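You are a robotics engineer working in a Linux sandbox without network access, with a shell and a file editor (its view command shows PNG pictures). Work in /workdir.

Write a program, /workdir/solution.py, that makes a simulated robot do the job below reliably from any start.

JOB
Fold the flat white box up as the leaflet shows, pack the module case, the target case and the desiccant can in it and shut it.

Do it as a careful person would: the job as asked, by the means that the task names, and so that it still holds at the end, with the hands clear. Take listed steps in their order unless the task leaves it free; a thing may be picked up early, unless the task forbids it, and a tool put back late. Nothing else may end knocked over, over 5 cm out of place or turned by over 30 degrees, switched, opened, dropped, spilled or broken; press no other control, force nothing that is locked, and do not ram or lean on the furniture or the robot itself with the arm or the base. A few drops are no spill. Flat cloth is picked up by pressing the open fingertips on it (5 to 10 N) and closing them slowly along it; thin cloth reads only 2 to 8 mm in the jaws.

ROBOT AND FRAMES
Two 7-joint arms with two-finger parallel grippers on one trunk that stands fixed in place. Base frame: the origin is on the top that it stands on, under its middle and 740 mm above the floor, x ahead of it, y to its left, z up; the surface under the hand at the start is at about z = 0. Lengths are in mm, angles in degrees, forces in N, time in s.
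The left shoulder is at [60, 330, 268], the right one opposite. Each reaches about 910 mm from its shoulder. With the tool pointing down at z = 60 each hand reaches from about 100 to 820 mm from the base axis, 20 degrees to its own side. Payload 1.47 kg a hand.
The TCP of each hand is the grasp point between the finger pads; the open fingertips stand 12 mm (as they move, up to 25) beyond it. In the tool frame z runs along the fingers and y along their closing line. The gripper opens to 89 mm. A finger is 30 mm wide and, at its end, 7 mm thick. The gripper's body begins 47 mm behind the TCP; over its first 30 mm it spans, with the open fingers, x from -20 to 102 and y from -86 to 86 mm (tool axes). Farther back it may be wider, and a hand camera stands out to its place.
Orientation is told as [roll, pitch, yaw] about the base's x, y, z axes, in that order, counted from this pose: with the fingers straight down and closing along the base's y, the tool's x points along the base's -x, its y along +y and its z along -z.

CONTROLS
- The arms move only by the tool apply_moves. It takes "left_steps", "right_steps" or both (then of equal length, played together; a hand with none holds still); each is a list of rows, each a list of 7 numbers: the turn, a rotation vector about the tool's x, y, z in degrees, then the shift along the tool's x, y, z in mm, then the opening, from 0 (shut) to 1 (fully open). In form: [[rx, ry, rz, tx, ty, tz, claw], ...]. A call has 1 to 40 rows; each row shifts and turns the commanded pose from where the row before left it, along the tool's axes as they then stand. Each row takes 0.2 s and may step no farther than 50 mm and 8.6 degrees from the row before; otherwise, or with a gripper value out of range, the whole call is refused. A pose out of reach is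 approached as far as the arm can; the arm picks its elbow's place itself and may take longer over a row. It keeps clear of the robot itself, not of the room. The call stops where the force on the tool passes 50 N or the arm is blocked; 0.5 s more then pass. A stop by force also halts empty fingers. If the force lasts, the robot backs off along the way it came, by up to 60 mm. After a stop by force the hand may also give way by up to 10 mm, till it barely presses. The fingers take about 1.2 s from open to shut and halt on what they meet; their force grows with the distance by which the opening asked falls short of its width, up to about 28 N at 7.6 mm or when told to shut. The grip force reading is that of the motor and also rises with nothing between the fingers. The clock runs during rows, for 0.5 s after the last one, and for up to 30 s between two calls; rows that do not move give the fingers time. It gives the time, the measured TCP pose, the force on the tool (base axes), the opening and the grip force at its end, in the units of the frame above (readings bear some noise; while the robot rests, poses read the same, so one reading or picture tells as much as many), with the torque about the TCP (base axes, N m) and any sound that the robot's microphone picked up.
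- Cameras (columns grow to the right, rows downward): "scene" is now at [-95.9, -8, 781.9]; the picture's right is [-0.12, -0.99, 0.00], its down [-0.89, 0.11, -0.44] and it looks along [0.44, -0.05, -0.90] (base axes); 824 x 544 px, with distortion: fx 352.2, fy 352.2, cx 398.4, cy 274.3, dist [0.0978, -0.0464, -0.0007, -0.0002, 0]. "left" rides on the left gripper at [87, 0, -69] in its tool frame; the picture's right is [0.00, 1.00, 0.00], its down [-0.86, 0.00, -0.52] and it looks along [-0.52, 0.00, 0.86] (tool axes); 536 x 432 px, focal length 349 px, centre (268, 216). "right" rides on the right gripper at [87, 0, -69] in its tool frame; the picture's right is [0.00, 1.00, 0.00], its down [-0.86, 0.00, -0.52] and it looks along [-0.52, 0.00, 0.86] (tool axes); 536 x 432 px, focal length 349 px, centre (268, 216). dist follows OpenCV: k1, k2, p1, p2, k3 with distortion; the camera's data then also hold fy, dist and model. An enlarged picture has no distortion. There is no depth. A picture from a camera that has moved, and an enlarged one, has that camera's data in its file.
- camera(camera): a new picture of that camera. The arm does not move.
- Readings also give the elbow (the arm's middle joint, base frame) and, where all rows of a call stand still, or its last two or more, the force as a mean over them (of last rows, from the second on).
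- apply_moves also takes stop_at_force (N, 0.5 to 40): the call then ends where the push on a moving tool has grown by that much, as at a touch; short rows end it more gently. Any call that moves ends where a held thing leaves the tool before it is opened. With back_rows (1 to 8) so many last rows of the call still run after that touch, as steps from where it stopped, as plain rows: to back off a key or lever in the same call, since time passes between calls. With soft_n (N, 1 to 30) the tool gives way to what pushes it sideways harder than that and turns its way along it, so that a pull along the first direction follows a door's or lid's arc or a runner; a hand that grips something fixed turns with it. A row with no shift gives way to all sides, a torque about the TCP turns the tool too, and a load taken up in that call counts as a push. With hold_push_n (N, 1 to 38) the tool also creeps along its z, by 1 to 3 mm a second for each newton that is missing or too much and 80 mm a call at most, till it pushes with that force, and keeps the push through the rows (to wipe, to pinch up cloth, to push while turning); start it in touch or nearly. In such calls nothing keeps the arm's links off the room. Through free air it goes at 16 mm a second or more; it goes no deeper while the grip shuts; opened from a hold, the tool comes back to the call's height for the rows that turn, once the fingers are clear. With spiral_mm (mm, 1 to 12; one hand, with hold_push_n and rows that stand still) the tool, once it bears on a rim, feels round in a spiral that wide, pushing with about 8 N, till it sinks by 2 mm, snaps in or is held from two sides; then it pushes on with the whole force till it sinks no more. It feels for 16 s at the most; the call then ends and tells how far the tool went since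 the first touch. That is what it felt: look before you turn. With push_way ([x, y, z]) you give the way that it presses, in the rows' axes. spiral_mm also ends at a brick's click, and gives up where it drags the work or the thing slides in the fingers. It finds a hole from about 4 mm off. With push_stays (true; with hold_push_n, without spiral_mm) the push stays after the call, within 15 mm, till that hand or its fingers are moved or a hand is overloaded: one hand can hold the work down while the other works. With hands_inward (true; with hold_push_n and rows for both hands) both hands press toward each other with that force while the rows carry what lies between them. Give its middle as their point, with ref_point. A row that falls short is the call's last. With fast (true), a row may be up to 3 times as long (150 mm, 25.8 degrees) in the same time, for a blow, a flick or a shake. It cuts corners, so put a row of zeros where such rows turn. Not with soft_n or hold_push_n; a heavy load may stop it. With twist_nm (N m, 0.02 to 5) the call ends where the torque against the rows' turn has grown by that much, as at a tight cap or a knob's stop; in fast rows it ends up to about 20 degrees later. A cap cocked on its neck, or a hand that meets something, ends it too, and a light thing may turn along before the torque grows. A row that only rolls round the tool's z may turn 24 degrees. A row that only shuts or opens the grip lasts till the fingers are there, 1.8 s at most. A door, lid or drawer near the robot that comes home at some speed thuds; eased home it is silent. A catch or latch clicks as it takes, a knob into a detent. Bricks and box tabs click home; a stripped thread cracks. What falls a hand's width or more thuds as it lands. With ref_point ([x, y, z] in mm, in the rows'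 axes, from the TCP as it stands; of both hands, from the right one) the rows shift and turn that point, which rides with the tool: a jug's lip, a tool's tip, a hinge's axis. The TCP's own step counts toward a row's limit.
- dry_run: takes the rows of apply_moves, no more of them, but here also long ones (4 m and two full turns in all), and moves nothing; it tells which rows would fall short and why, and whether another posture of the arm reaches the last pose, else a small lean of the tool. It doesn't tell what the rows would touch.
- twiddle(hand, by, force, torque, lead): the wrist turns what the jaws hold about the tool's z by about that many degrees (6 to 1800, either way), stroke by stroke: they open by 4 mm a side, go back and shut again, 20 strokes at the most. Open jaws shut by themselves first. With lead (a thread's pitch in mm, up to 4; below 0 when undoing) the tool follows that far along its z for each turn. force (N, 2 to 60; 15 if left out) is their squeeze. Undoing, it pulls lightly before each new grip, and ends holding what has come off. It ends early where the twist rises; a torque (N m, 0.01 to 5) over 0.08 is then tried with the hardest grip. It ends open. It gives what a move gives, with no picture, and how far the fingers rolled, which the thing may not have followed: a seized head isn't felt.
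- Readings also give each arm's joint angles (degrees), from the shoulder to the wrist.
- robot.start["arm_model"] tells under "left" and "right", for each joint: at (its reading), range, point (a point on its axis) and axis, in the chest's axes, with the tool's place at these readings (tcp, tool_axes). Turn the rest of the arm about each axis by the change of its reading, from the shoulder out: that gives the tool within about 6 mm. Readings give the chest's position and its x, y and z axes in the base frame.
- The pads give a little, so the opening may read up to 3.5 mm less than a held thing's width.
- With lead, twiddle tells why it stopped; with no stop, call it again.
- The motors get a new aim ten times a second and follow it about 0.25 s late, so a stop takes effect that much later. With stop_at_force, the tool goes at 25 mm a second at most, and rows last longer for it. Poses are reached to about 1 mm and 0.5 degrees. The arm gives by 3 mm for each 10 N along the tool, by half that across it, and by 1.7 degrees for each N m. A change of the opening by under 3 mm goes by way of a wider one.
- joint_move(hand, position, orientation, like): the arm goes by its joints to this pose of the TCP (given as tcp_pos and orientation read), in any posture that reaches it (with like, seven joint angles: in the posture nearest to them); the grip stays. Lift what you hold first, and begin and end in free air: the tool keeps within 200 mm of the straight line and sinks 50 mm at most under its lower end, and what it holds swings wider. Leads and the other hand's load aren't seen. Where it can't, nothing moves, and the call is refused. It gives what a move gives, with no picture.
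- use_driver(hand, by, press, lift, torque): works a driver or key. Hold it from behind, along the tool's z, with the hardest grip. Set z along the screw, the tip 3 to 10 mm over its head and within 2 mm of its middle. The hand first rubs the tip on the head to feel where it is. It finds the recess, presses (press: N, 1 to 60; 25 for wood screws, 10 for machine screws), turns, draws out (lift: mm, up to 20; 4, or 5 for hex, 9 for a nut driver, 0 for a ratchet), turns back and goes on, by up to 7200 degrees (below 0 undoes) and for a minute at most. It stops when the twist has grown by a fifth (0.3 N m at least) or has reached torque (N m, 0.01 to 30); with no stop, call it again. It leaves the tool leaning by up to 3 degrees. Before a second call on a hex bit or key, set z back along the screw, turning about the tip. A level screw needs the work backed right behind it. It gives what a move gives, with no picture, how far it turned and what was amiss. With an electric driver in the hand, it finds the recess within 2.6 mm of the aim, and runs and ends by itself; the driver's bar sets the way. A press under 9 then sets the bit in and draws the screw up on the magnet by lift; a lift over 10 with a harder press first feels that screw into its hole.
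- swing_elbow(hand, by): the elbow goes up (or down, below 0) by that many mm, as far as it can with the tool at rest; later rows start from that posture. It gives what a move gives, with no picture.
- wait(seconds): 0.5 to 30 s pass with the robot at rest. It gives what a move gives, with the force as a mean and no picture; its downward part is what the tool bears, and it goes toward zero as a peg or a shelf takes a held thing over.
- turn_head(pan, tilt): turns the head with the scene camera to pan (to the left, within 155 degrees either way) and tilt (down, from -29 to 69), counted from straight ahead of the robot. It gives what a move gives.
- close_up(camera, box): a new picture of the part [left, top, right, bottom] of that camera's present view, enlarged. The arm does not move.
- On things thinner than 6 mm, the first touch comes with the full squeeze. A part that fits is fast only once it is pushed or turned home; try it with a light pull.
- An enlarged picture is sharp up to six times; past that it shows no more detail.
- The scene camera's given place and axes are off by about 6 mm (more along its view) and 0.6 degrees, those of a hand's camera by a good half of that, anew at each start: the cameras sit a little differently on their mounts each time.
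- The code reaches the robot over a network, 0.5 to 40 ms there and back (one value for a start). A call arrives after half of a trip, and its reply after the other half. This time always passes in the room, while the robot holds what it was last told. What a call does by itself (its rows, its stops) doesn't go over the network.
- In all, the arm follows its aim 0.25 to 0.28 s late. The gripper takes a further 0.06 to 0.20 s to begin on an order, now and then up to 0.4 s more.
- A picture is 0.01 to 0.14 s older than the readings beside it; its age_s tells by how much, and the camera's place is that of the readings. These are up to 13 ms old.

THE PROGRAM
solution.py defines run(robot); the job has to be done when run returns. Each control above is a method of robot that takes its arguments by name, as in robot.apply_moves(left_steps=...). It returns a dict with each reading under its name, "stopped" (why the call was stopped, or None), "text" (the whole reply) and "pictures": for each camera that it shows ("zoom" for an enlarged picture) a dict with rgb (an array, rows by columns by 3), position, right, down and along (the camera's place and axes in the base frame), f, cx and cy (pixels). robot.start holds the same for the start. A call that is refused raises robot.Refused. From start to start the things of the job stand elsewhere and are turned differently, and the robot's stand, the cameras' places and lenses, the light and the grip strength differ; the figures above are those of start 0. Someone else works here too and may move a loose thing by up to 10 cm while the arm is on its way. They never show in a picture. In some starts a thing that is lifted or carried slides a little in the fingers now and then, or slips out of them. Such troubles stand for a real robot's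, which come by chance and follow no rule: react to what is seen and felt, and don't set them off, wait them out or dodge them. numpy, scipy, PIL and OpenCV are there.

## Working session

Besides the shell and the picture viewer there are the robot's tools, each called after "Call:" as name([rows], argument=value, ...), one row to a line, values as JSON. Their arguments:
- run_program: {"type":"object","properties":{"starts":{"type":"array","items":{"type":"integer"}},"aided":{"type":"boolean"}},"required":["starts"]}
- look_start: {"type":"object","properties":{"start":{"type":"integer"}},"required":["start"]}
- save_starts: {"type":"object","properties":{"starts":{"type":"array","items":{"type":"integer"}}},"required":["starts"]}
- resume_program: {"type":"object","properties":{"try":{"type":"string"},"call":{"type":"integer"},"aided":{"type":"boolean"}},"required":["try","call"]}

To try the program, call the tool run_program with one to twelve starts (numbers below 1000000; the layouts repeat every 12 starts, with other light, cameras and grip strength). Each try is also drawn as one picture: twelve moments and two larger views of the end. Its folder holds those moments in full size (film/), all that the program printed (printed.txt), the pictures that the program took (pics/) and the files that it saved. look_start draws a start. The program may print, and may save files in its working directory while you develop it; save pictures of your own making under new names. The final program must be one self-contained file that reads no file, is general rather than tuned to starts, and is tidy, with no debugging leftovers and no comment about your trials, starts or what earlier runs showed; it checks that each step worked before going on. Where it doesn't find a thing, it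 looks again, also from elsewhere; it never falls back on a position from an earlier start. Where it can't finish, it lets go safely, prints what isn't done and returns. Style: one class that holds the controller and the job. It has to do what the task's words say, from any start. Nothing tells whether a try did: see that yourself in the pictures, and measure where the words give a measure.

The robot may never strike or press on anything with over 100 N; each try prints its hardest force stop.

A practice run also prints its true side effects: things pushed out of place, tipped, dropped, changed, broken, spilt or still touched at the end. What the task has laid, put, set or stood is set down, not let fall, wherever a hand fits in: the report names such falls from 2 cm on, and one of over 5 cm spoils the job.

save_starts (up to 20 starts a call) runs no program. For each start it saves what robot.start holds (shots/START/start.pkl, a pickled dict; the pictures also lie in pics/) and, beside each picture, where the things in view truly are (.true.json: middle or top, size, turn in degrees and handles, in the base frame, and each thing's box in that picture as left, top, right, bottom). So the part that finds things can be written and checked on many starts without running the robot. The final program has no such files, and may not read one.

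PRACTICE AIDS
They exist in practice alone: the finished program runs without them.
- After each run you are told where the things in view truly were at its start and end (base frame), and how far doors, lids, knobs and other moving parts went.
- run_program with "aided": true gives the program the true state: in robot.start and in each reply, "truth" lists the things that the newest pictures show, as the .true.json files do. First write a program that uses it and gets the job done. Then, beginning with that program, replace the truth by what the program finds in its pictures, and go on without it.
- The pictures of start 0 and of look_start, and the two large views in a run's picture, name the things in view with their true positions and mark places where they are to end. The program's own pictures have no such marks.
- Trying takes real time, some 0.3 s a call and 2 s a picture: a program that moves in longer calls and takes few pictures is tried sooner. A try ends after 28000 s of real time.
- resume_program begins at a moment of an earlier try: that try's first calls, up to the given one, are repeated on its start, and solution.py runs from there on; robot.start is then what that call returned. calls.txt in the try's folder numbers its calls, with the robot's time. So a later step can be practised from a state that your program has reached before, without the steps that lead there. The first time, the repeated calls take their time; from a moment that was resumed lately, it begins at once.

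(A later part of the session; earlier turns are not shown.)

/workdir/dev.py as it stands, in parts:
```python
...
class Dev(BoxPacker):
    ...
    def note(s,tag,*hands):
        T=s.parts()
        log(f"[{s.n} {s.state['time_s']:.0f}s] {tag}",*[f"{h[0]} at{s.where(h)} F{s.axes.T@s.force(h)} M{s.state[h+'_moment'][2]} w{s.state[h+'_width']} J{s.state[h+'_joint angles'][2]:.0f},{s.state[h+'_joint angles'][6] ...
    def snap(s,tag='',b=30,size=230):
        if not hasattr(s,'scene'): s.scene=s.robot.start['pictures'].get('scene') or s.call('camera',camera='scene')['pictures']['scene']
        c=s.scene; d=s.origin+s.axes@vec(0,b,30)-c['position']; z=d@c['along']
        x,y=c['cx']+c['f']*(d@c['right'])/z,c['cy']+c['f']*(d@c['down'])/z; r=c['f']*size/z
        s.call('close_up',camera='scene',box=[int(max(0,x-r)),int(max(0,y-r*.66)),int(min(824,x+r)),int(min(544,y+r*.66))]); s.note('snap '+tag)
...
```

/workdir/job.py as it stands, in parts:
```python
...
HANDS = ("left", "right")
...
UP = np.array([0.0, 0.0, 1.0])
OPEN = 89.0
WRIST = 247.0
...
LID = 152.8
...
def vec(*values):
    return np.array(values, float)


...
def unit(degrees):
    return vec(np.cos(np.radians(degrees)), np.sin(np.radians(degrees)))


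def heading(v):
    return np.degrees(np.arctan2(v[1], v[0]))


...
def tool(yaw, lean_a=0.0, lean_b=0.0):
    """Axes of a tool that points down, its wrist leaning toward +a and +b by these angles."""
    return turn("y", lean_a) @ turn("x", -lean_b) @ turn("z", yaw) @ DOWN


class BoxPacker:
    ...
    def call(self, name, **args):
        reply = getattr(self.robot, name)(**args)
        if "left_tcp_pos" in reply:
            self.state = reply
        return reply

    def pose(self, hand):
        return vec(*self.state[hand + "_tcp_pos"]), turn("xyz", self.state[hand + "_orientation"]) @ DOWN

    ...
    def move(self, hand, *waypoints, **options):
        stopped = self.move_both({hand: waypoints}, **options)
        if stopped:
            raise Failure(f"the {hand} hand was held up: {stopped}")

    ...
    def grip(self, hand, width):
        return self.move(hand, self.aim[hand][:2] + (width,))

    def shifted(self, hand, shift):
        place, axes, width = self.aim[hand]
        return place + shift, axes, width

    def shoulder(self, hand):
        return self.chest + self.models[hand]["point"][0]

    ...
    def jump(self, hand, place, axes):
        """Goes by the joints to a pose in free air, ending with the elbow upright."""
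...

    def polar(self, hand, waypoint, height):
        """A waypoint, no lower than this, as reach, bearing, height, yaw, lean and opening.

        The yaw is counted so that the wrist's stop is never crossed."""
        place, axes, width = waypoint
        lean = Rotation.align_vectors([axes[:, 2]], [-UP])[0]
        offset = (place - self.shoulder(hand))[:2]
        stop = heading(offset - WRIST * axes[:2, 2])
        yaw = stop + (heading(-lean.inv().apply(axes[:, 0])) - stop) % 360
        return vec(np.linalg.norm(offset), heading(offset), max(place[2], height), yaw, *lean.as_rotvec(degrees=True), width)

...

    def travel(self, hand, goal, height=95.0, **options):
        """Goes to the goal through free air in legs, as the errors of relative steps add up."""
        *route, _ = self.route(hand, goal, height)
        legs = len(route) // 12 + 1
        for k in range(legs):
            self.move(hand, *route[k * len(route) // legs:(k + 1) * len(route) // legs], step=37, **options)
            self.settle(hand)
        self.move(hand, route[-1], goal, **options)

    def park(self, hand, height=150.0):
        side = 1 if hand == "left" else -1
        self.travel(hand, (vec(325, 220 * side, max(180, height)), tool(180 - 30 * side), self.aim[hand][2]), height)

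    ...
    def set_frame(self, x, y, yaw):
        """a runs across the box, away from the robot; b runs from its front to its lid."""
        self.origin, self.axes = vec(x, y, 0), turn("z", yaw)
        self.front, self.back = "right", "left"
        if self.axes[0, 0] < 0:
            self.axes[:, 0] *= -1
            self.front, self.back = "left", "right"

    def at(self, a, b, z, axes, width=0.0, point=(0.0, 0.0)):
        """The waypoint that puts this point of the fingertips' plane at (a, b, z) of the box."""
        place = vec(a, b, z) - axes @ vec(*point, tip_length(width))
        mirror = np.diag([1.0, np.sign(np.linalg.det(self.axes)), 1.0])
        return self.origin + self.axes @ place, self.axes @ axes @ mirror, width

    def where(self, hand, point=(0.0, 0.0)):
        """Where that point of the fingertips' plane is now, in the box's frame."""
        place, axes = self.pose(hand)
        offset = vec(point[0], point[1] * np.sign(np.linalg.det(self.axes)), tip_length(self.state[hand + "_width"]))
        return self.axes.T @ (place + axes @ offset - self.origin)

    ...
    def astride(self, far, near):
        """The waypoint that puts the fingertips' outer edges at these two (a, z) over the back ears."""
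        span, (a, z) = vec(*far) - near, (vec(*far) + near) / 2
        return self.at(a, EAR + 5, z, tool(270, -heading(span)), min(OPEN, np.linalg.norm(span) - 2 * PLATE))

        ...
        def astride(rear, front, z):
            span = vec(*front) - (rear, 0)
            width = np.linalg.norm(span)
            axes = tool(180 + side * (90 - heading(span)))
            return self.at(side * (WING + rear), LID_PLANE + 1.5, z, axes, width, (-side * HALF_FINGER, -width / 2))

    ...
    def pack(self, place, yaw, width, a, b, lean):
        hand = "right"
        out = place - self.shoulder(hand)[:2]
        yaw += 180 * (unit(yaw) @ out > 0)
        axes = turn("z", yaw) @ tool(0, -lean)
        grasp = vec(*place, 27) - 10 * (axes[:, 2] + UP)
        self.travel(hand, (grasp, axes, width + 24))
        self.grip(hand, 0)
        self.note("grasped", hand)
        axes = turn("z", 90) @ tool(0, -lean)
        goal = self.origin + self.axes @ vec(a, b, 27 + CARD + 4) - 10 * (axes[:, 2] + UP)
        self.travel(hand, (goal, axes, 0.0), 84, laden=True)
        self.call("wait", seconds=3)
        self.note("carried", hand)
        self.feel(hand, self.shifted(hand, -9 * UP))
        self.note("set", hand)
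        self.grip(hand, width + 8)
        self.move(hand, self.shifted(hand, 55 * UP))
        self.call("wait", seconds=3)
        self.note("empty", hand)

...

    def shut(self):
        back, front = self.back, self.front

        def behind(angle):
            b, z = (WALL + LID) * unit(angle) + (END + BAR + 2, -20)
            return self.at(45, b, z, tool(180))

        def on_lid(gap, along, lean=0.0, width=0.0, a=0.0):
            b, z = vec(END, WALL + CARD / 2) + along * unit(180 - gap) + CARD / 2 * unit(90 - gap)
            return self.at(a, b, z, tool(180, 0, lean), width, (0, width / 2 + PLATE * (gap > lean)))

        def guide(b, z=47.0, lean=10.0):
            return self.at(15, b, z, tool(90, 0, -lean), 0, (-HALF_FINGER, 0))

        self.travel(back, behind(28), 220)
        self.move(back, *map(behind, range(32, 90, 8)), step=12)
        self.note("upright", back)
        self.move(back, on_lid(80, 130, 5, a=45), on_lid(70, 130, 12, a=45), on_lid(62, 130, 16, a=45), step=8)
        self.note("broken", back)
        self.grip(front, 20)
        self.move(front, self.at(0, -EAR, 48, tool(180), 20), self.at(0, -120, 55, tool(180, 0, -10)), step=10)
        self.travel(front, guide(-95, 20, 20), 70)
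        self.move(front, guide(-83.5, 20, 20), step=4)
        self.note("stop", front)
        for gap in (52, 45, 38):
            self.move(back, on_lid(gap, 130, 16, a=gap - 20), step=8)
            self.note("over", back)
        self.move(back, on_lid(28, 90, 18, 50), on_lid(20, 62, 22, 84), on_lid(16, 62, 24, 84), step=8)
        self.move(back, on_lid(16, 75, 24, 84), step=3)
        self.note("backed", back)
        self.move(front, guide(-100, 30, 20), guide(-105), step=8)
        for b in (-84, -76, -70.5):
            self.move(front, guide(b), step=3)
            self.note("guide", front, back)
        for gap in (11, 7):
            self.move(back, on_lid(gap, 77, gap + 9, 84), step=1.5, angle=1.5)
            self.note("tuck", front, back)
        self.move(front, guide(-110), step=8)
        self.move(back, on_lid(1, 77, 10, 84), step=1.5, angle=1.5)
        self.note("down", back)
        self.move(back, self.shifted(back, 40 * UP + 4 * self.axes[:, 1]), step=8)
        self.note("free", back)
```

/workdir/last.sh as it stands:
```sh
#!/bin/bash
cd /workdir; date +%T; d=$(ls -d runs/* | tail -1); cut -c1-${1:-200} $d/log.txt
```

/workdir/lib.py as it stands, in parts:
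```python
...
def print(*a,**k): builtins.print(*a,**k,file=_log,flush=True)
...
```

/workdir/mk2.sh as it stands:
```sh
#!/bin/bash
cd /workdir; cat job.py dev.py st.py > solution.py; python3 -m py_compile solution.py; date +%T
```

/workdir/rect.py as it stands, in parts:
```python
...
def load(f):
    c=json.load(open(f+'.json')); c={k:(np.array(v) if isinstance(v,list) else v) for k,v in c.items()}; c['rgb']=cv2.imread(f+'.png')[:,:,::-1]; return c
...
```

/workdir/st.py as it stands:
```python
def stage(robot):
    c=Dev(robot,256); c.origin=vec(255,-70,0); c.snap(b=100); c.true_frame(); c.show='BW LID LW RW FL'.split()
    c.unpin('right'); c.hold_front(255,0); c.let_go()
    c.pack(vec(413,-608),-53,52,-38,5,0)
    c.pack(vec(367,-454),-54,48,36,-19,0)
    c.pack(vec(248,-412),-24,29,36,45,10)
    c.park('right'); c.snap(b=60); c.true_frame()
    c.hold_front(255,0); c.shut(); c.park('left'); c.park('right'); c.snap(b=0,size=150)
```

```bash
cd /workdir
python3 - <<'E'
s=open('job.py').read()
i=s.index('    def polar('); j=s.index('    def travel(')
s=s[:i]+'''    def bearing(self, hand, waypoint):
        """A waypoint's yaw, lean and opening, the yaw counted so that the wrist's stop is never crossed."""
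        place, axes, width = waypoint
        lean = Rotation.align_vectors([axes[:, 2]], [-UP])[0]
        stop = heading(place - WRIST * axes[:, 2] - self.shoulder(hand))
        yaw = stop + (heading(-lean.inv().apply(axes[:, 0])) - stop) % 360
        return vec(yaw, *lean.as_rotvec(degrees=True), width)

    def route(self, hand, goal, height):
        """Waypoints that lead straight to above the goal, no lower than this, and keep off the arm's own base."""
        base, ends = self.shoulder(hand)[:2], (self.aim[hand], goal)
        start, end = (vec(*(w[0][:2] - base), max(w[0][2], height), *self.bearing(hand, w)) for w in ends)
        nearest = min(np.hypot(*start[:2]), np.hypot(*end[:2]), 310)
        count = int(max(np.linalg.norm((end - start)[:3]) / 34, np.linalg.norm((end - start)[3:7]) / 7.5)) + 2
        return [(vec(*(base + p[:2] * max(1, nearest / np.hypot(*p[:2]))), p[2]),
                 Rotation.from_rotvec(p[4:7], degrees=True).as_matrix() @ tool(p[3]), p[7])
                for p in np.linspace(start, end, count)]

'''+s[j:]
s=s.replace("*route, _ = self.route(hand, goal, height)","route = self.route(hand, goal, height)")
s=s.replace('''        self.travel(hand, (grasp, axes, width + 24))
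        self.grip(hand, 0)
        self.note("grasped", hand)
''','''        gate = vec(*(self.shoulder(hand)[:2] + 280 * unit(heading(out))), 72)
        self.travel(hand, (gate + 23 * UP, axes, width + 24))
        self.travel(hand, (grasp, axes, width + 24))
        self.grip(hand, 0)
        self.note("grasped", hand)
        self.travel(hand, (gate, axes, 0.0), 72, laden=True)
''')
s=s.replace("def guide(b, z=47.0, lean=10.0):","def guide(b, z=47.0, lean=2.0):").replace("(-84, -76, -70.5)","(-80, -68.5)")
s=s.replace("on_lid(16, 62, 24, 84), step=8)","on_lid(14, 62, 24, 84), step=8)").replace("on_lid(16, 75, 24, 84)","on_lid(11, 75, 22, 84)")
i=s.index("        for gap in (11, 7):")
s=s[:i]+'''        for gap in range(7, -8, -2):
            self.move(back, on_lid(gap, 75, 16, 84), step=1.5, angle=1.5)
            self.note("tuck", front, back)
            if self.where(back, (0, 42))[2] < 50:
                break
        self.move(front, guide(-85), guide(-85, 72), guide(-32, 72, 0), step=8)
        self.note("off", back)
        self.move(front, guide(-32, 50, 0), step=3)
        self.move(back, self.shifted(back, 40 * UP + 4 * self.axes[:, 1]), step=8)
        for z in (44, 41, 38):
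            self.move(front, guide(-32, z, 0), step=1.5)
            self.note("down", front)
        self.call("wait", seconds=6)
        self.move(front, guide(-32, 70, 0), step=6)
        self.note("free", front)
'''
open('job.py','w').write(s)
E
cat >> st.py <<'E'
    c.call('wait',seconds=20); c.note('later')
E
./mk2.sh
```

```text
16:59:08
```

Call:
resume_program(try="047_start5", call=256, aided=true)

```text
start 5: the program ran to its end; ended at 765 s after 92 calls; force stops 1, the hardest at 52 N; side effects: sample box back is still touched; sample box lid is still touched; sample box flap is still touched; picture: runs/049_start5/film.png
truly, at the start (base frame, mm): flat white box middle [151.0, 62.0, 2.0], turned 4.0 degrees; module case middle [413.0, -608.0, 10.0], turned -53.0 degrees; flat white box inside top [151.0, 63.0, 3.0], turned 4.0 degrees; target case middle [367.0, -454.0, 11.0], turned -54.0 degrees; desiccant can middle [248.0, -412.0, 16.0], turned 45.0 degrees; leaflet middle [507.0, 48.0, 133.0], turned -96.0 degrees; flat white box right front ear middle [264.0, -33.0, 2.0], turned to 0.0 degrees (shut 90.0, open 0.0); flat white box right side middle [257.0, 69.0, 2.0], turned to 0.0 degrees (shut 90.0, open 0.0); flat white box inner wall middle [162.0, -85.0, 2.0], turned to 0.0 degrees (shut 90.0, open 0.0); flat white box wall top middle [160.0, -62.0, 2.0], turned to 0.0 degrees (shut 90.0, open 0.0); flat white box front wall middle [158.0, -39.0, 2.0], turned to -0.0 degrees (shut 90.0, open 0.0); hex key middle [499.0, -352.0, 1.0], turned -78.0 degrees; flat white box right back ear middle [249.0, 170.0, 2.0], turned to 0.0 degrees (shut 90.0, open 0.0); test socket middle [182.0, -979.0, 6.0], turned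 -84.0 degrees; test socket middle [100.0, -979.0, 6.0], turned -95.0 degrees; hex key middle [259.0, -412.0, 2.0], turned -104.0 degrees
truly, at the end (base frame, mm): flat white box middle [256.0, 4.0, 2.0], turned 0.0 degrees; module case middle [222.0, 9.0, 13.0], turned -91.0 degrees; flat white box inside top [256.0, 6.0, 3.0], turned 0.0 degrees; target case middle [294.0, -14.0, 14.0], turned -91.0 degrees; desiccant can middle [293.0, 51.0, 17.0], turned -13.0 degrees; flat white box lid flap middle [256.0, -67.0, 56.0], turned to 92.0 degrees (shut 90.0, open 0.0); flat white box wall top middle [256.0, -75.0, 41.0], turned to 88.2 degrees (shut 90.0, open 0.0); flat white box lid middle [256.0, 10.0, 56.0], turned to 77.9 degrees (shut 90.0, open 0.0); flat white box back wall middle [256.0, 85.0, 21.0], turned to 90.6 degrees (shut 90.0, open 0.0); flat white box front wall middle [256.0, -78.0, 21.0], turned to 89.2 degrees (shut 90.0, open 0.0); flat white box inner wall middle [256.0, -71.0, 22.0], turned to 90.8 degrees (shut 90.0, open 0.0); flat white box right back ear middle [321.0, 82.0, 21.0], turned to 90.0 degrees (shut 90.0, open 0.0); flat white box left back ear middle [192.0, 82.0, 21.0], turned to 90.0 degrees (shut 90.0, open 0.0); flat white box right lid wing middle [336.0, 5.0, 42.0], turned to 100.6 degrees (shut 90.0, open 0.0); flat white box left front ear middle [194.0, -75.0, 22.0], turned to 89.5 degrees (shut 90.0, open 0.0); flat white box left lid wing middle [178.0, 5.0, 42.0], turned to 102.6 degrees (shut 90.0, open 0.0)
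truly, parts that move: flat white box right front ear turns from 90 (shut) to 0 (open) degrees: 0 at the start, 0 to 89.8 on the way, 89.5 at the end; flat white box right side turns from 90 (shut) to 0 (open) degrees: 0 at the start, 0 to 88.4 on the way, 88.4 at the end; flat white box inner wall turns from 90 (shut) to 0 (open) degrees: 0 at the start, 0 to 97.2 on the way, 90.8 at the end; flat white box wall top turns from 90 (shut) to 0 (open) degrees: 0 at the start, 0 to 88.2 on the way, 88.2 at the end; flat white box front wall turns from 90 (shut) to 0 (open) degrees: -0 at the start, -0 to 89.7 on the way, 89.2 at the end; flat white box right back ear turns from 90 (shut) to 0 (open) degrees: 0 at the start, 0 to 90 on the way, 90 at the end; flat white box left front ear turns from 90 (shut) to 0 (open) degrees: 89.5 at the start, 89.5 to 89.5 on the way, 89.5 at the end; flat white box left side turns from 90 (shut) to 0 (open) degrees: 88.4 at the start, 88.4 to 88.5 on the way, 88.5 at the end
```

```bash
cd /workdir && ./last.sh 240 | sed -E 's/(LW|RW)=10[0-4] //g'
```

```text
17:04:16
[258 602s] snap  | LS=88 RS=88 LF=90 RF=90 LB=84 RB=82 FW=89 WT=83 IW=96 BW=33 LID=10 FL=57 LW? RW? [257, -66, 2] 0.0 0
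frame [256.6 -65.6] 0.3
[262 607s] front held r at[ -0.  -78.    9.7] F[-0.1  0.5  0.4] M-0.05 w9.5 J1,43 | BW=33 LID=10 FL=57 LW? RW? [257, -65, 2] 0.0 0
[263 609s] slid r at[ -0.6 -78.1   9.2] F[-0.3 -2.5  5.9] M-0.03 w9.1 J7,51 | BW=32 FL=57 LID? LW? [254, 0, 2] 1.0 0
[271 624s] grasped r at[ 159.5 -608.3    5.4] F[ 0.5 -0.2 -0.2] M0.03 w52.1 J-34,-1 | BW=32 LID=10 FL=57 [254, 0, 2] 1.0 0
[277 638s] carried r at[-36.4   4.9  11. ] F[-0.3 -0.7  0.5] M0.02 w52.1 J31,160 | BW=32 FL=57 LID? RW? [254, 0, 2] 1.0 0
[278 640s] set r at[-36.    5.1   8.4] F[-0.4 -0.5  0.2] M0.0 w52.1 J31,160 | BW=32 FL=57 LID? RW? [254, 0, 2] 1.0 0
[281 646s] empty r at[-36.5   5.3  65.2] F[-0.1 -0.5  0.6] M-0.02 w60.2 J33,152 | BW=32 FL=57 LID? RW? [254, 0, 2] 1.0 0
[287 658s] grasped r at[ 112.7 -453.9    4.6] F[ 1.3 -0.3  0.3] M-0.02 w48.1 J-29,32 | BW=32 LID=10 FL=57 [254, 0, 2] 1.0 0
[293 669s] carried r at[ 37.4 -18.8  11.3] F[-0.8  0.5 -0.5] M0.03 w48.1 J22,148 | BW=32 FL=57 LID? LW? [254, 0, 2] 1.0 0
[294 671s] set r at[ 36.  -19.4   7.9] F[-0.2 -0.6 -0.2] M-0.01 w48.1 J22,149 | BW=32 FL=57 LID? LW? [254, 0, 2] 1.0 0
[297 677s] empty r at[ 37.1 -19.2  64.2] F[ 0.   0.1 -0.1] M0.0 w56.0 J24,143 | BW=32 FL=57 LID? LW? [254, 0, 2] 1.0 0
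[303 687s] grasped r at[  -9.4 -411.5    3.1] F[ 0.8 -2.6  5.9] M0.04 w28.1 J-31,13 | BW=32 LID=10 FL=57 [254, 0, 2] 1.0 0
[309 699s] carried r at[36.1 45.9 10.9] F[-0.3  0.1  0. ] M0.01 w28.1 J18,140 | BW=32 LID=10 FL=57 LW? [254, 0, 2] 1.0 0
[310 701s] set r at[35.8 45.8  5.8] F[-0.1 -0.3  0.8] M-0.01 w28.1 J18,140 | BW=32 LID=10 FL=57 LW? [254, 0, 2] 1.0 0
[313 707s] empty r at[34.3 46.1 60.9] F[ 0.9 -1.2  0.3] M0.0 w37.0 J20,138 | BW=32 LID=10 FL=57 LW? [254, 0, 2] 1.0 0
[317 713s] snap  | BW=31 LID=10 FL=57 [254, 0, 2] 1.0 0
frame [253.5   0.3] 0.6
[320 718s] front held r at[  0.1 -79.1   7.2] F[0.4 0.5 0.6] M-0.06 w9.0 J8,51 | BW=32 FL=57 LID? LW? RW? [254, 0, 2] 0.0 0
[321 718s] slid r at[  0.1 -79.2   7.2] F[-0.7  0.5 -0.6] M0.04 w9.6 J8,51 | BW=32 FL=57 LID? LW? RW? [255, -1, 2] 0.0 0
[324 727s] upright l at[ 47.4 101.7 172.6] F[-0.8  0.5  0. ] M0.0 w0.0 J18,36 | BW=74 LID=18 FL=57 [256, -1, 2] 0.0 0
[325 730s] broken l at[ 46.3  26.4 155.4] F[ 0.8  0.5 -0.1] M-0.04 w0.0 J16,28 | BW=92 LID=27 FL=57 [255, -1, 2] 0.0 0
[331 740s] stop r at[ 15.  -97.9  14.2] F[ 0.8 -2.5 -0.3] M-0.02 w0.0 J-4,77 | BW=91 LID=27 FL=57 [256, -1, 2] 0.0 0
[332 741s] over l at[ 34.2   7.3 143.4] F[0.6 0.4 0.4] M0.0 w0.0 J18,31 | BW=89 LID=37 FL=57 [255, 1, 2] 0.0 0
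[333 742s] over l at[ 26.6  -4.2 133.7] F[0.  1.7 0. ] M-0.02 w0.0 J20,33 | BW=89 LID=44 FL=57 [255, 1, 2] 0.0 0
[334 743s] over l at[ 19.8 -15.  122. ] F[-0.2  0.8  0.6] M-0.02 w0.0 J22,34 | BW=89 LID=51 FL=57 [255, 1, 2] 0.0 0
[336 749s] backed l at[ 1.5 46.6 42.4] F[-1.2  1.5  2. ] M0.01 w84.5 J10,-5 | BW=91 LID=77 FL=57 LW? [255, 0, 2] 0.0 0
[338 753s] guide r at[ 15.2 -95.2  46.7] F[-0.5 -2.2  0. ] M0.01 w0.0 J21,129 l at[ 1.4 46.9 44.4] F[-0.4  1.1  3. ] M0.01 w85.8 J9,-6 | BW=85 LID=80 FL=72 [255, 0, 2] 0.0 0
[339 754s] guide r at[ 14.3 -84.1  46. ] F[-0.6 -3.4 -0.2] M0.01 w0.0 J22,131 l at[ 1.8 46.5 45.1] F[-0.1  1.8  4.1] M0.0 w86.0 J9,-6 | BW=85 LID=80 FL=95 LW? [255, 0, 2] 0.0 0
  <340> stopped in row 4 (left hand): the held thing left the tool; the commanded pose is now the measured one
[341 757s] tuck r at[ 15.2 -83.6  46.8] F[ 1.3 -2.4 -0.2] M-0.01 w0.0 J22,131 l at[ 2.3 47.4 45.1] F[-0.3  4.4  9.5] M0.02 w87.0 J14,15 | BW=88 LID=81 FL=88 LW? [256, 5, 2] 0.0 0
[342 758s] tuck r at[ 15.2 -83.6  46.8] F[ 1.  -2.6  0.1] M0.02 w0.0 J22,131 l at[ 2.  46.9 44.9] F[ 0.4  4.8 12.2] M0.0 w88.5 J14,14 | BW=88 LID=81 FL=88 LW? [256, 5, 1] 0.0 0
[343 760s] tuck r at[ 15.2 -83.7  46.8] F[ 1.2 -2.8 -0.5] M0.0 w0.0 J22,131 l at[ 2.1 45.9 44.2] F[-2.6  7.6 18.6] M0.0 w90.0 J14,14 | BW=88 LID=81 FL=88 [256, 5, 1] 0.0 0
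[344 761s] tuck r at[ 15.2 -83.7  46.8] F[ 1.  -1.1 -0.1] M-0.01 w0.0 J22,131 l at[ 2.1 45.8 44.1] F[-4.4  7.9 23.3] M-0.05 w90.0 J14,14 | BW=88 LID=81 FL=88 [256, 5, 1] 0.0 0
[345 762s] tuck r at[ 15.2 -83.7  46.6] F[ 1.2 -2.9  0.1] M-0.04 w0.0 J22,131 l at[ 2.3 45.7 44. ] F[-6.6  8.2 29.5] M0.01 w90.0 J14,13 | BW=88 LID=81 FL=88 [256, 5, 1] 0.0 0
[346 763s] tuck r at[ 15.3 -83.9  46.5] F[ 1.3 -3.6  1.7] M-0.01 w0.0 J22,131 l at[ 2.7 45.4 44. ] F[-7.6 10.4 36.9] M-0.08 w90.3 J14,12 | BW=88 LID=80 FL=89 [256, 5, 1] 0.0 0
[347 764s] tuck r at[ 15.3 -84.1  46.4] F[ 1.  -4.1  0.3] M-0.03 w0.0 J22,131 l at[ 3.  44.3 43.5] F[-11.1  12.4  44.2] M-0.08 w90.0 J13,10 | BW=90 LID=78 FL=91 [256, 5, 1] 0.0 0
  <348> stopped in row 2 (left hand): the force on the tool passed its limit at 52 N (the readings are from after the stop); the commanded pose is now the measured one
FAIL the left hand was held up: stopped in row 2 (left hand): the force on the tool passed its limit at 52 N (the readings are from after the stop); the commanded pose is now the measured one
```

```bash
cd /workdir
python3 - <<'E'
s=open('job.py').read()
i=s.index("        self.move(back, on_lid(28, 90, 18, 50),")
s=s[:i]+'''        self.move(back, on_lid(28, 90, 18, 50), on_lid(20, 66, 22, OPEN), astride(19, 95), step=8)
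        self.move(back, astride(18.5), step=3)
        self.note("backed", back)
        self.move(front, guide(-100, 30, 20), guide(-105), step=8)
        for b in (-75, -64):
            self.move(front, guide(b), step=3)
            self.note("guide", front, back)
        for lean in (15, 13, 11):
            self.move(back, astride(lean), angle=1)
            self.note("tuck", front, back)
        for b in (-68, -72, -85):
            self.move(front, guide(b), step=3)
            self.note("off", front, back)
        self.move(front, guide(-85, 76), guide(-40, 76), step=12)
        self.move(front, guide(-40, 56), step=4)
        self.note("second", front, back)
        self.move(back, self.shifted(back, 40 * UP + 15 * self.axes[:, 1]), step=8)
        for z in (48, 43, 40, 37):
            self.move(front, guide(-40, z + 4), step=1.5)
            self.note("down", front)
        self.call("wait", seconds=6)
        self.move(front, guide(-40, 70), step=6)
        self.note("free", front)
'''
s=s.replace("def guide(b, z=47.0, lean=2.0):","""def astride(lean, b=84.5):
            return self.at(0, b, 31, tool(180, 0, lean), OPEN, (0, -OPEN / 2))

        def guide(b, z=49.5, lean=10.0):""")
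open('job.py','w').write(s)
E
python3 - <<'E'
import re,textwrap
s=open('/workdir/job.py').read()
body=s[s.index('    def shut(self):'):]
i=body.index('        self.travel(back, behind'); j=body.index('        self.move(back, on_lid(28')
open('/workdir/st.py','w').write(textwrap.dedent(body[:i]+body[j:])+'''
def stage(robot):
    c=Dev(robot,334); c.set_frame(255,0,0); c.snap(b=0,size=150); c.show='BW LID LW RW FL'.split()
    for h in HANDS: c.aim[h]=c.aim[h][:2]+(0.0,)
    shut(c); c.park('left'); c.park('right'); c.snap(b=0,size=150)
    c.call('wait',seconds=20); c.note('later')
''')
E
./mk2.sh
```

```text
17:05:01
```

Call:
resume_program(try="049_start5", call=334, aided=true)

```text
start 5: the program ran to its end; ended at 805 s after 29 calls; force stops 0; side effects: none; picture: runs/050_start5/film.png
truly, at the start (base frame, mm): flat white box middle [151.0, 62.0, 2.0], turned 4.0 degrees; module case middle [413.0, -608.0, 10.0], turned -53.0 degrees; flat white box inside top [151.0, 63.0, 3.0], turned 4.0 degrees; target case middle [367.0, -454.0, 11.0], turned -54.0 degrees; desiccant can middle [248.0, -412.0, 16.0], turned 45.0 degrees; leaflet middle [507.0, 48.0, 133.0], turned -96.0 degrees; flat white box right front ear middle [264.0, -33.0, 2.0], turned to 0.0 degrees (shut 90.0, open 0.0); flat white box right side middle [257.0, 69.0, 2.0], turned to 0.0 degrees (shut 90.0, open 0.0); flat white box inner wall middle [162.0, -85.0, 2.0], turned to 0.0 degrees (shut 90.0, open 0.0); flat white box wall top middle [160.0, -62.0, 2.0], turned to 0.0 degrees (shut 90.0, open 0.0); flat white box front wall middle [158.0, -39.0, 2.0], turned to -0.0 degrees (shut 90.0, open 0.0); hex key middle [499.0, -352.0, 1.0], turned -78.0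 degrees; flat white box right back ear middle [249.0, 170.0, 2.0], turned to 0.0 degrees (shut 90.0, open 0.0); test socket middle [182.0, -979.0, 6.0], turned -84.0 degrees; test socket middle [100.0, -979.0, 6.0], turned -95.0 degrees; hex key middle [259.0, -412.0, 2.0], turned -104.0 degrees
truly, at the end (base frame, mm): flat white box middle [255.0, 0.0, 2.0], turned 0.0 degrees; flat white box inside top [255.0, 1.0, 3.0], turned 0.0 degrees; flat white box wall top middle [255.0, -79.0, 41.0], turned to 83.9 degrees (shut 90.0, open 0.0); flat white box right front ear middle [318.0, -79.0, 21.0], turned to 89.5 degrees (shut 90.0, open 0.0); flat white box right back ear middle [320.0, 78.0, 21.0], turned to 89.4 degrees (shut 90.0, open 0.0); flat white box back wall middle [255.0, 82.0, 21.0], turned to 87.0 degrees (shut 90.0, open 0.0); flat white box front wall middle [255.0, -82.0, 21.0], turned to 89.3 degrees (shut 90.0, open 0.0); flat white box inner wall middle [255.0, -75.0, 22.0], turned to 95.0 degrees (shut 90.0, open 0.0); flat white box lid flap middle [255.0, -71.0, 20.0], turned to 84.4 degrees (shut 90.0, open 0.0); flat white box left front ear middle [193.0, -79.0, 21.0], turned to 89.5 degrees (shut 90.0, open 0.0); leaflet middle [507.0, 48.0, 133.0], turned -96.0 degrees; flat white box lid middle [255.0, 7.0, 38.0], turned to 95.0 degrees (shut 90.0, open 0.0); flat white box right lid wing middle [335.0, 5.0, 23.0], turned to 100.5 degrees (shut 90.0, open 0.0); flat white box right side middle [342.0, 0.0, 21.0], turned to 89.4 degrees (shut 90.0, open 0.0); hex key middle [259.0, -412.0, 1.0], turned -104.0 degrees; hex key middle [499.0, -352.0, 1.0], turned -78.0 degrees
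truly, parts that move: flat white box right front ear turns from 90 (shut) to 0 (open) degrees: 0 at the start, 0 to 89.8 on the way, 89.5 at the end; flat white box right side turns from 90 (shut) to 0 (open) degrees: 0 at the start, 0 to 89.4 on the way, 89.4 at the end; flat white box inner wall turns from 90 (shut) to 0 (open) degrees: 0 at the start, 0 to 97.2 on the way, 95 at the end; flat white box wall top turns from 90 (shut) to 0 (open) degrees: 0 at the start, 0 to 83.9 on the way, 83.9 at the end; flat white box front wall turns from 90 (shut) to 0 (open) degrees: -0 at the start, -0 to 89.7 on the way, 89.3 at the end; flat white box right back ear turns from 90 (shut) to 0 (open) degrees: 0 at the start, 0 to 90.1 on the way, 89.4 at the end; flat white box left side turns from 90 (shut) to 0 (open) degrees: 88.4 at the start, 88.4 to 89.4 on the way, 89.4 at the end; flat white box left back ear turns from 90 (shut) to 0 (open) degrees: 83.7 at the start, 83.6 to 90.1 on the way, 89.5 at the end
```

```bash
cd /workdir && ./last.sh 240 | sed -E 's/(LW|RW)=10[0-4] //g'
```

```text
17:10:49
[336 740s] snap  | LS=88 RS=88 LF=90 RF=90 LB=90 FW=89 WT=84 IW=95 BW=91 LID=50 FL=57 RB? RW? [255, 0, 2] 0.0 0
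[338 745s] backed l at[ 0.3 42.1 44.6] F[-0.7  0.8  0.1] M0.04 w89.2 J13,7 | BW=91 LID=77 FL=57 RW? [255, 0, 2] 0.0 0
[340 750s] guide r at[ 14.3 -92.2  46.4] F[-0.7 -3.2 -0.6] M0.04 w0.0 J12,117 l at[ 0.4 42.6 46.5] F[-0.6  3.9  4.3] M-0.05 w89.6 J13,6 | BW=86 LID=80 FL=81 RW? [255, 0, 2] 0.0 0
[341 751s] guide r at[ 14.4 -79.9  47.5] F[ 1.6 -3.2 -0.9] M-0.01 w0.0 J13,119 l at[ 0.3 42.9 46.2] F[-0.3  3.3  3.8] M0.0 w90.0 J13,7 | BW=85 LID=81 FL=104 RW? [255, 0, 2] 0.0 0
[342 752s] tuck r at[ 14.1 -80.4  46.6] F[-0.8 -4.6 -0.3] M-0.03 w0.0 J13,119 l at[ 0.1 42.  44.5] F[-2.   4.5  5.7] M-0.03 w90.0 J16,18 | BW=86 LID=83 FL=106 RW? [255, 0, 2] 0.0 0
[343 753s] tuck r at[ 13.8 -80.8  46.1] F[ 0.  -4.8 -0.6] M0.01 w0.0 J13,119 l at[ 0.3 41.6 43.6] F[-1.8  5.3  7. ] M0.01 w90.0 J17,23 | BW=86 LID=85 FL=106 RW? [255, 0, 2] 0.0 0
[344 754s] tuck r at[ 13.  -81.4  45.5] F[ 0.7 -6.1 -0.3] M-0.03 w0.0 J13,119 l at[ 0.7 41.3 42.2] F[-1.2  6.5  6.9] M0.09 w90.3 J18,28 | BW=86 LID=86 FL=106 RW? [255, 0, 2] 0.0 0
[345 755s] off r at[ 13.7 -84.6  45.6] F[-0.4 -4.5  0.2] M0.01 w0.0 J13,118 l at[ 0.7 41.2 41.8] F[-0.8  3.6  7.8] M0.03 w90.3 J18,30 | BW=86 LID=87 FL=92 RW? [255, 0, 2] 0.0 0
[346 756s] off r at[ 15.  -86.9  46.8] F[ 0.7 -0.5  0.2] M0.02 w0.0 J12,117 l at[ 0.5 41.1 40. ] F[0.  2.2 3.5] M0.0 w90.3 J18,30 | BW=87 LID=88 FL=89 RW? [255, 0, 2] 0.0 0
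[347 758s] off r at[  15.1 -101.    47.7] F[0.3 1.1 0. ] M0.0 w0.0 J11,115 l at[ 0.5 41.  39.9] F[1.3 1.9 3.1] M0.03 w90.3 J18,30 | BW=87 LID=88 FL=89 RW? [255, 0, 2] 0.0 0
[349 761s] second r at[ 15.4 -55.3  54.1] F[ 0.6 -0.6  1.4] M-0.01 w0.0 J16,122 l at[ 0.  40.7 38.4] F[0.5 1.1 0.6] M-0.02 w88.8 J18,30 | BW=86 LID=90 FL=88 RW? [255, 0, 2] 0.0 0
[351 764s] down r at[ 14.8 -55.   51. ] F[ 0.2 -0.9  1.6] M0.0 w0.0 J17,122 | BW=87 LID=91 FL=88 RW? [255, 0, 2] 0.0 0
[352 765s] down r at[ 15.1 -55.5  46. ] F[ 0.7 -0.1  1.5] M0.01 w0.0 J17,121 | BW=87 LID=93 FL=86 RW? [255, 0, 2] 0.0 0
[353 766s] down r at[ 15.3 -55.5  42. ] F[-0.1 -0.1  0.6] M-0.03 w0.0 J17,121 | BW=87 LID=94 FL=86 RW? [255, 0, 2] 0.0 0
[354 767s] down r at[ 15.2 -55.8  38.9] F[-0.9  0.7  1.8] M-0.03 w0.0 J17,121 | BW=87 LID=95 FL=84 RW? [255, 0, 2] 0.0 0
[356 775s] free r at[ 15.  -55.7  68.6] F[ 0.2  0.  -1.2] M-0.01 w0.0 J17,122 | BW=87 LID=95 FL=84 RW? [255, 0, 2] 0.0 0
[362 784s] snap  | BW=87 LID=95 FL=84 LW? [255, 0, 2] 0.0 0
[363 805s] later | BW=87 LID=95 FL=84 LW? [255, 0, 2] 0.0 0
```

```bash
cd /workdir && cp job.py job_v1.py; cp runs/050_start5/pics/$(ls runs/050_start5/pics | grep png | tail -1) pics/m.png
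```

```text
(no output)
```

View /workdir/pics/m.png

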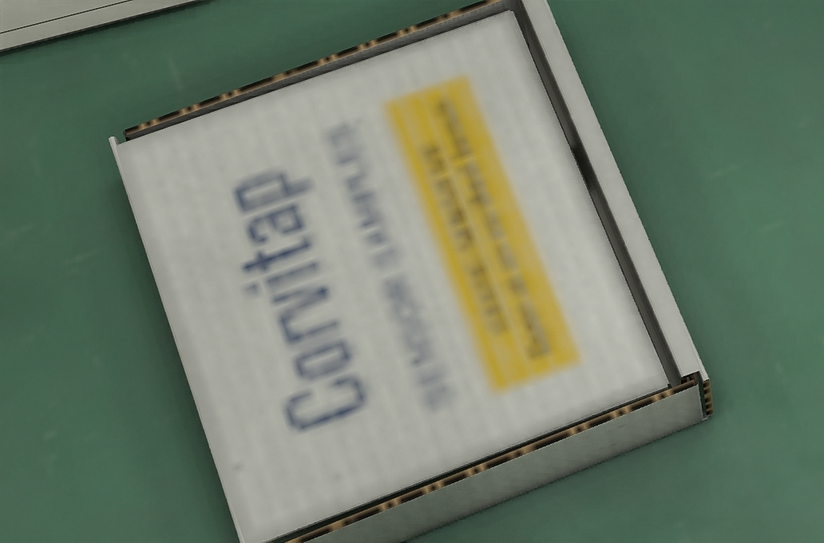

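```bash
cd /workdir && python3 - <<'E'
import pickle,numpy as np
for k in range(20):
    s=pickle.load(open(f'shots/{k}/start.pkl','rb')); p=s['pictures']['right']
    print(k,p['rgb'].shape,round(p['f']),p['cx'],p['cy'],[x for x in p if x not in('rgb','position','right','down','along','f','cx','cy')],s['left_tcp_pos'],s['right_tcp_pos'],s['left_orientation'][2],s['right_orientation'][2],s['chest position'])
E
cat > st.py <<'E'
import pickle
def stage(robot):
    c=Dev(robot); P=[]
    def shot(h):
        p=c.call('camera',camera=h)['pictures'][h]; p['hand']=h; p['tool']=c.pose(h); P.append(p)
    for hand, side in zip(HANDS, (1, -1)):
        c.move(hand, c.shifted(hand, UP * max(0, 340 - c.aim[hand][0][2]))[:2]+(0.0,))
        c.jump(hand, vec(400, 240 if side>0 else -380, 340), tool(180,-8)); shot(hand)
    c.travel('left',(vec(350,345,340),tool(180),0.0))
    for x,y,z,yaw,lean in ((480,-400,340,180,-22),(480,-130,340,180,-22),(370,0,340,180,-8),(250,90,300,270,0),(250,-20,260,110,0),(250,40,170,180,0)):
        c.travel('right',(vec(x,y,z),tool(yaw,lean),0.0)); shot('right')
    pickle.dump(P,open('P.pkl','wb'))
E
./mk2.sh
```

```text
0 (432, 536, 3) 349 268.0 216.0 ['age_s'] [386.9, 61.0, 341.5] [467.0, -461.7, 327.0] 0.0 0.0 [0.1, 0.0, 268.1]
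1 (432, 536, 3) 349 268.0 216.0 ['age_s'] [462.6, -20.2, 297.5] [68.0, -730.0, 323.2] 0.0 0.0 [-0.0, 0.0, 267.9]
2 (432, 536, 3) 349 268.0 216.0 ['age_s'] [361.8, 149.7, 316.8] [404.2, -225.3, 322.6] 0.0 -0.1 [-0.0, 0.1, 268.0]
3 (432, 536, 3) 349 268.0 216.0 ['age_s'] [462.7, -16.1, 244.3] [186.1, -710.2, 342.5] 0.0 0.0 [-0.0, -0.0, 268.1]
4 (432, 536, 3) 349 268.0 216.0 ['age_s'] [460.3, 48.6, 251.7] [431.1, -346.0, 233.4] 0.0 -0.1 [-0.1, 0.1, 268.1]
5 (432, 536, 3) 349 268.0 216.0 ['age_s'] [458.8, -61.3, 212.5] [186.3, -710.1, 321.2] 0.0 0.0 [0.2, -0.1, 268.2]
6 (432, 536, 3) 349 268.0 216.0 ['age_s'] [524.6, 25.4, 280.4] [345.2, -450.2, 342.5] -0.1 0.0 [0.0, -0.1, 268.0]
7 (432, 536, 3) 349 268.0 216.0 ['age_s'] [455.9, -81.0, 232.6] [414.7, -430.7, 322.3] 0.0 0.0 [-0.1, -0.0, 267.9]
8 (432, 536, 3) 349 268.0 216.0 ['age_s'] [441.5, 138.7, 287.7] [414.2, -270.8, 280.1] 0.0 -0.1 [0.1, 0.0, 267.9]
9 (432, 536, 3) 349 268.0 216.0 ['age_s'] [510.5, -23.6, 265.7] [418.3, -485.5, 290.2] 0.0 0.0 [-0.0, 0.1, 267.9]
10 (432, 536, 3) 349 268.0 216.0 ['age_s'] [485.8, 221.4, 231.6] [432.3, -165.4, 265.7] 0.0 0.0 [0.0, -0.0, 267.9]
11 (432, 536, 3) 349 268.0 216.0 ['age_s'] [461.8, -31.8, 266.4] [348.7, -502.2, 342.6] 0.0 0.0 [-0.0, 0.2, 268.0]
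12 (432, 536, 3) 349 268.0 216.0 ['age_s'] [389.3, 42.6, 319.7] [392.1, -327.3, 341.2] 0.0 -0.1 [0.1, -0.0, 268.1]
13 (432, 536, 3) 349 268.0 216.0 ['age_s'] [462.5, -16.6, 320.4] [381.5, -403.0, 325.2] 0.0 0.0 [-0.0, 0.1, 268.1]
14 (432, 536, 3) 349 268.0 216.0 ['age_s'] [450.3, 106.8, 238.0] [400.9, -231.3, 272.5] 0.0 0.0 [-0.0, -0.0, 268.0]
15 (432, 536, 3) 349 268.0 216.0 ['age_s'] [462.7, -10.2, 303.1] [186.2, -709.9, 298.6] 0.0 0.0 [0.1, 0.0, 267.9]
16 (432, 536, 3) 349 268.0 216.0 ['age_s'] [389.2, 44.0, 327.0] [442.6, -421.3, 302.6] 0.0 0.0 [-0.1, 0.1, 268.1]
17 (432, 536, 3) 349 268.0 216.0 ['age_s'] [461.7, -29.3, 290.9] [186.0, -709.9, 267.4] 0.0 0.0 [0.1, -0.1, 268.2]
18 (432, 536, 3) 349 268.0 216.0 ['age_s'] [390.5, 29.4, 298.3] [471.2, -460.9, 263.2] 0.0 0.0 [0.1, -0.0, 267.9]
19 (432, 536, 3) 349 268.0 216.0 ['age_s'] [389.3, -42.1, 331.2] [372.0, -488.5, 341.7] 0.0 0.0 [-0.0, -0.0, 268.1]
17:12:47
```

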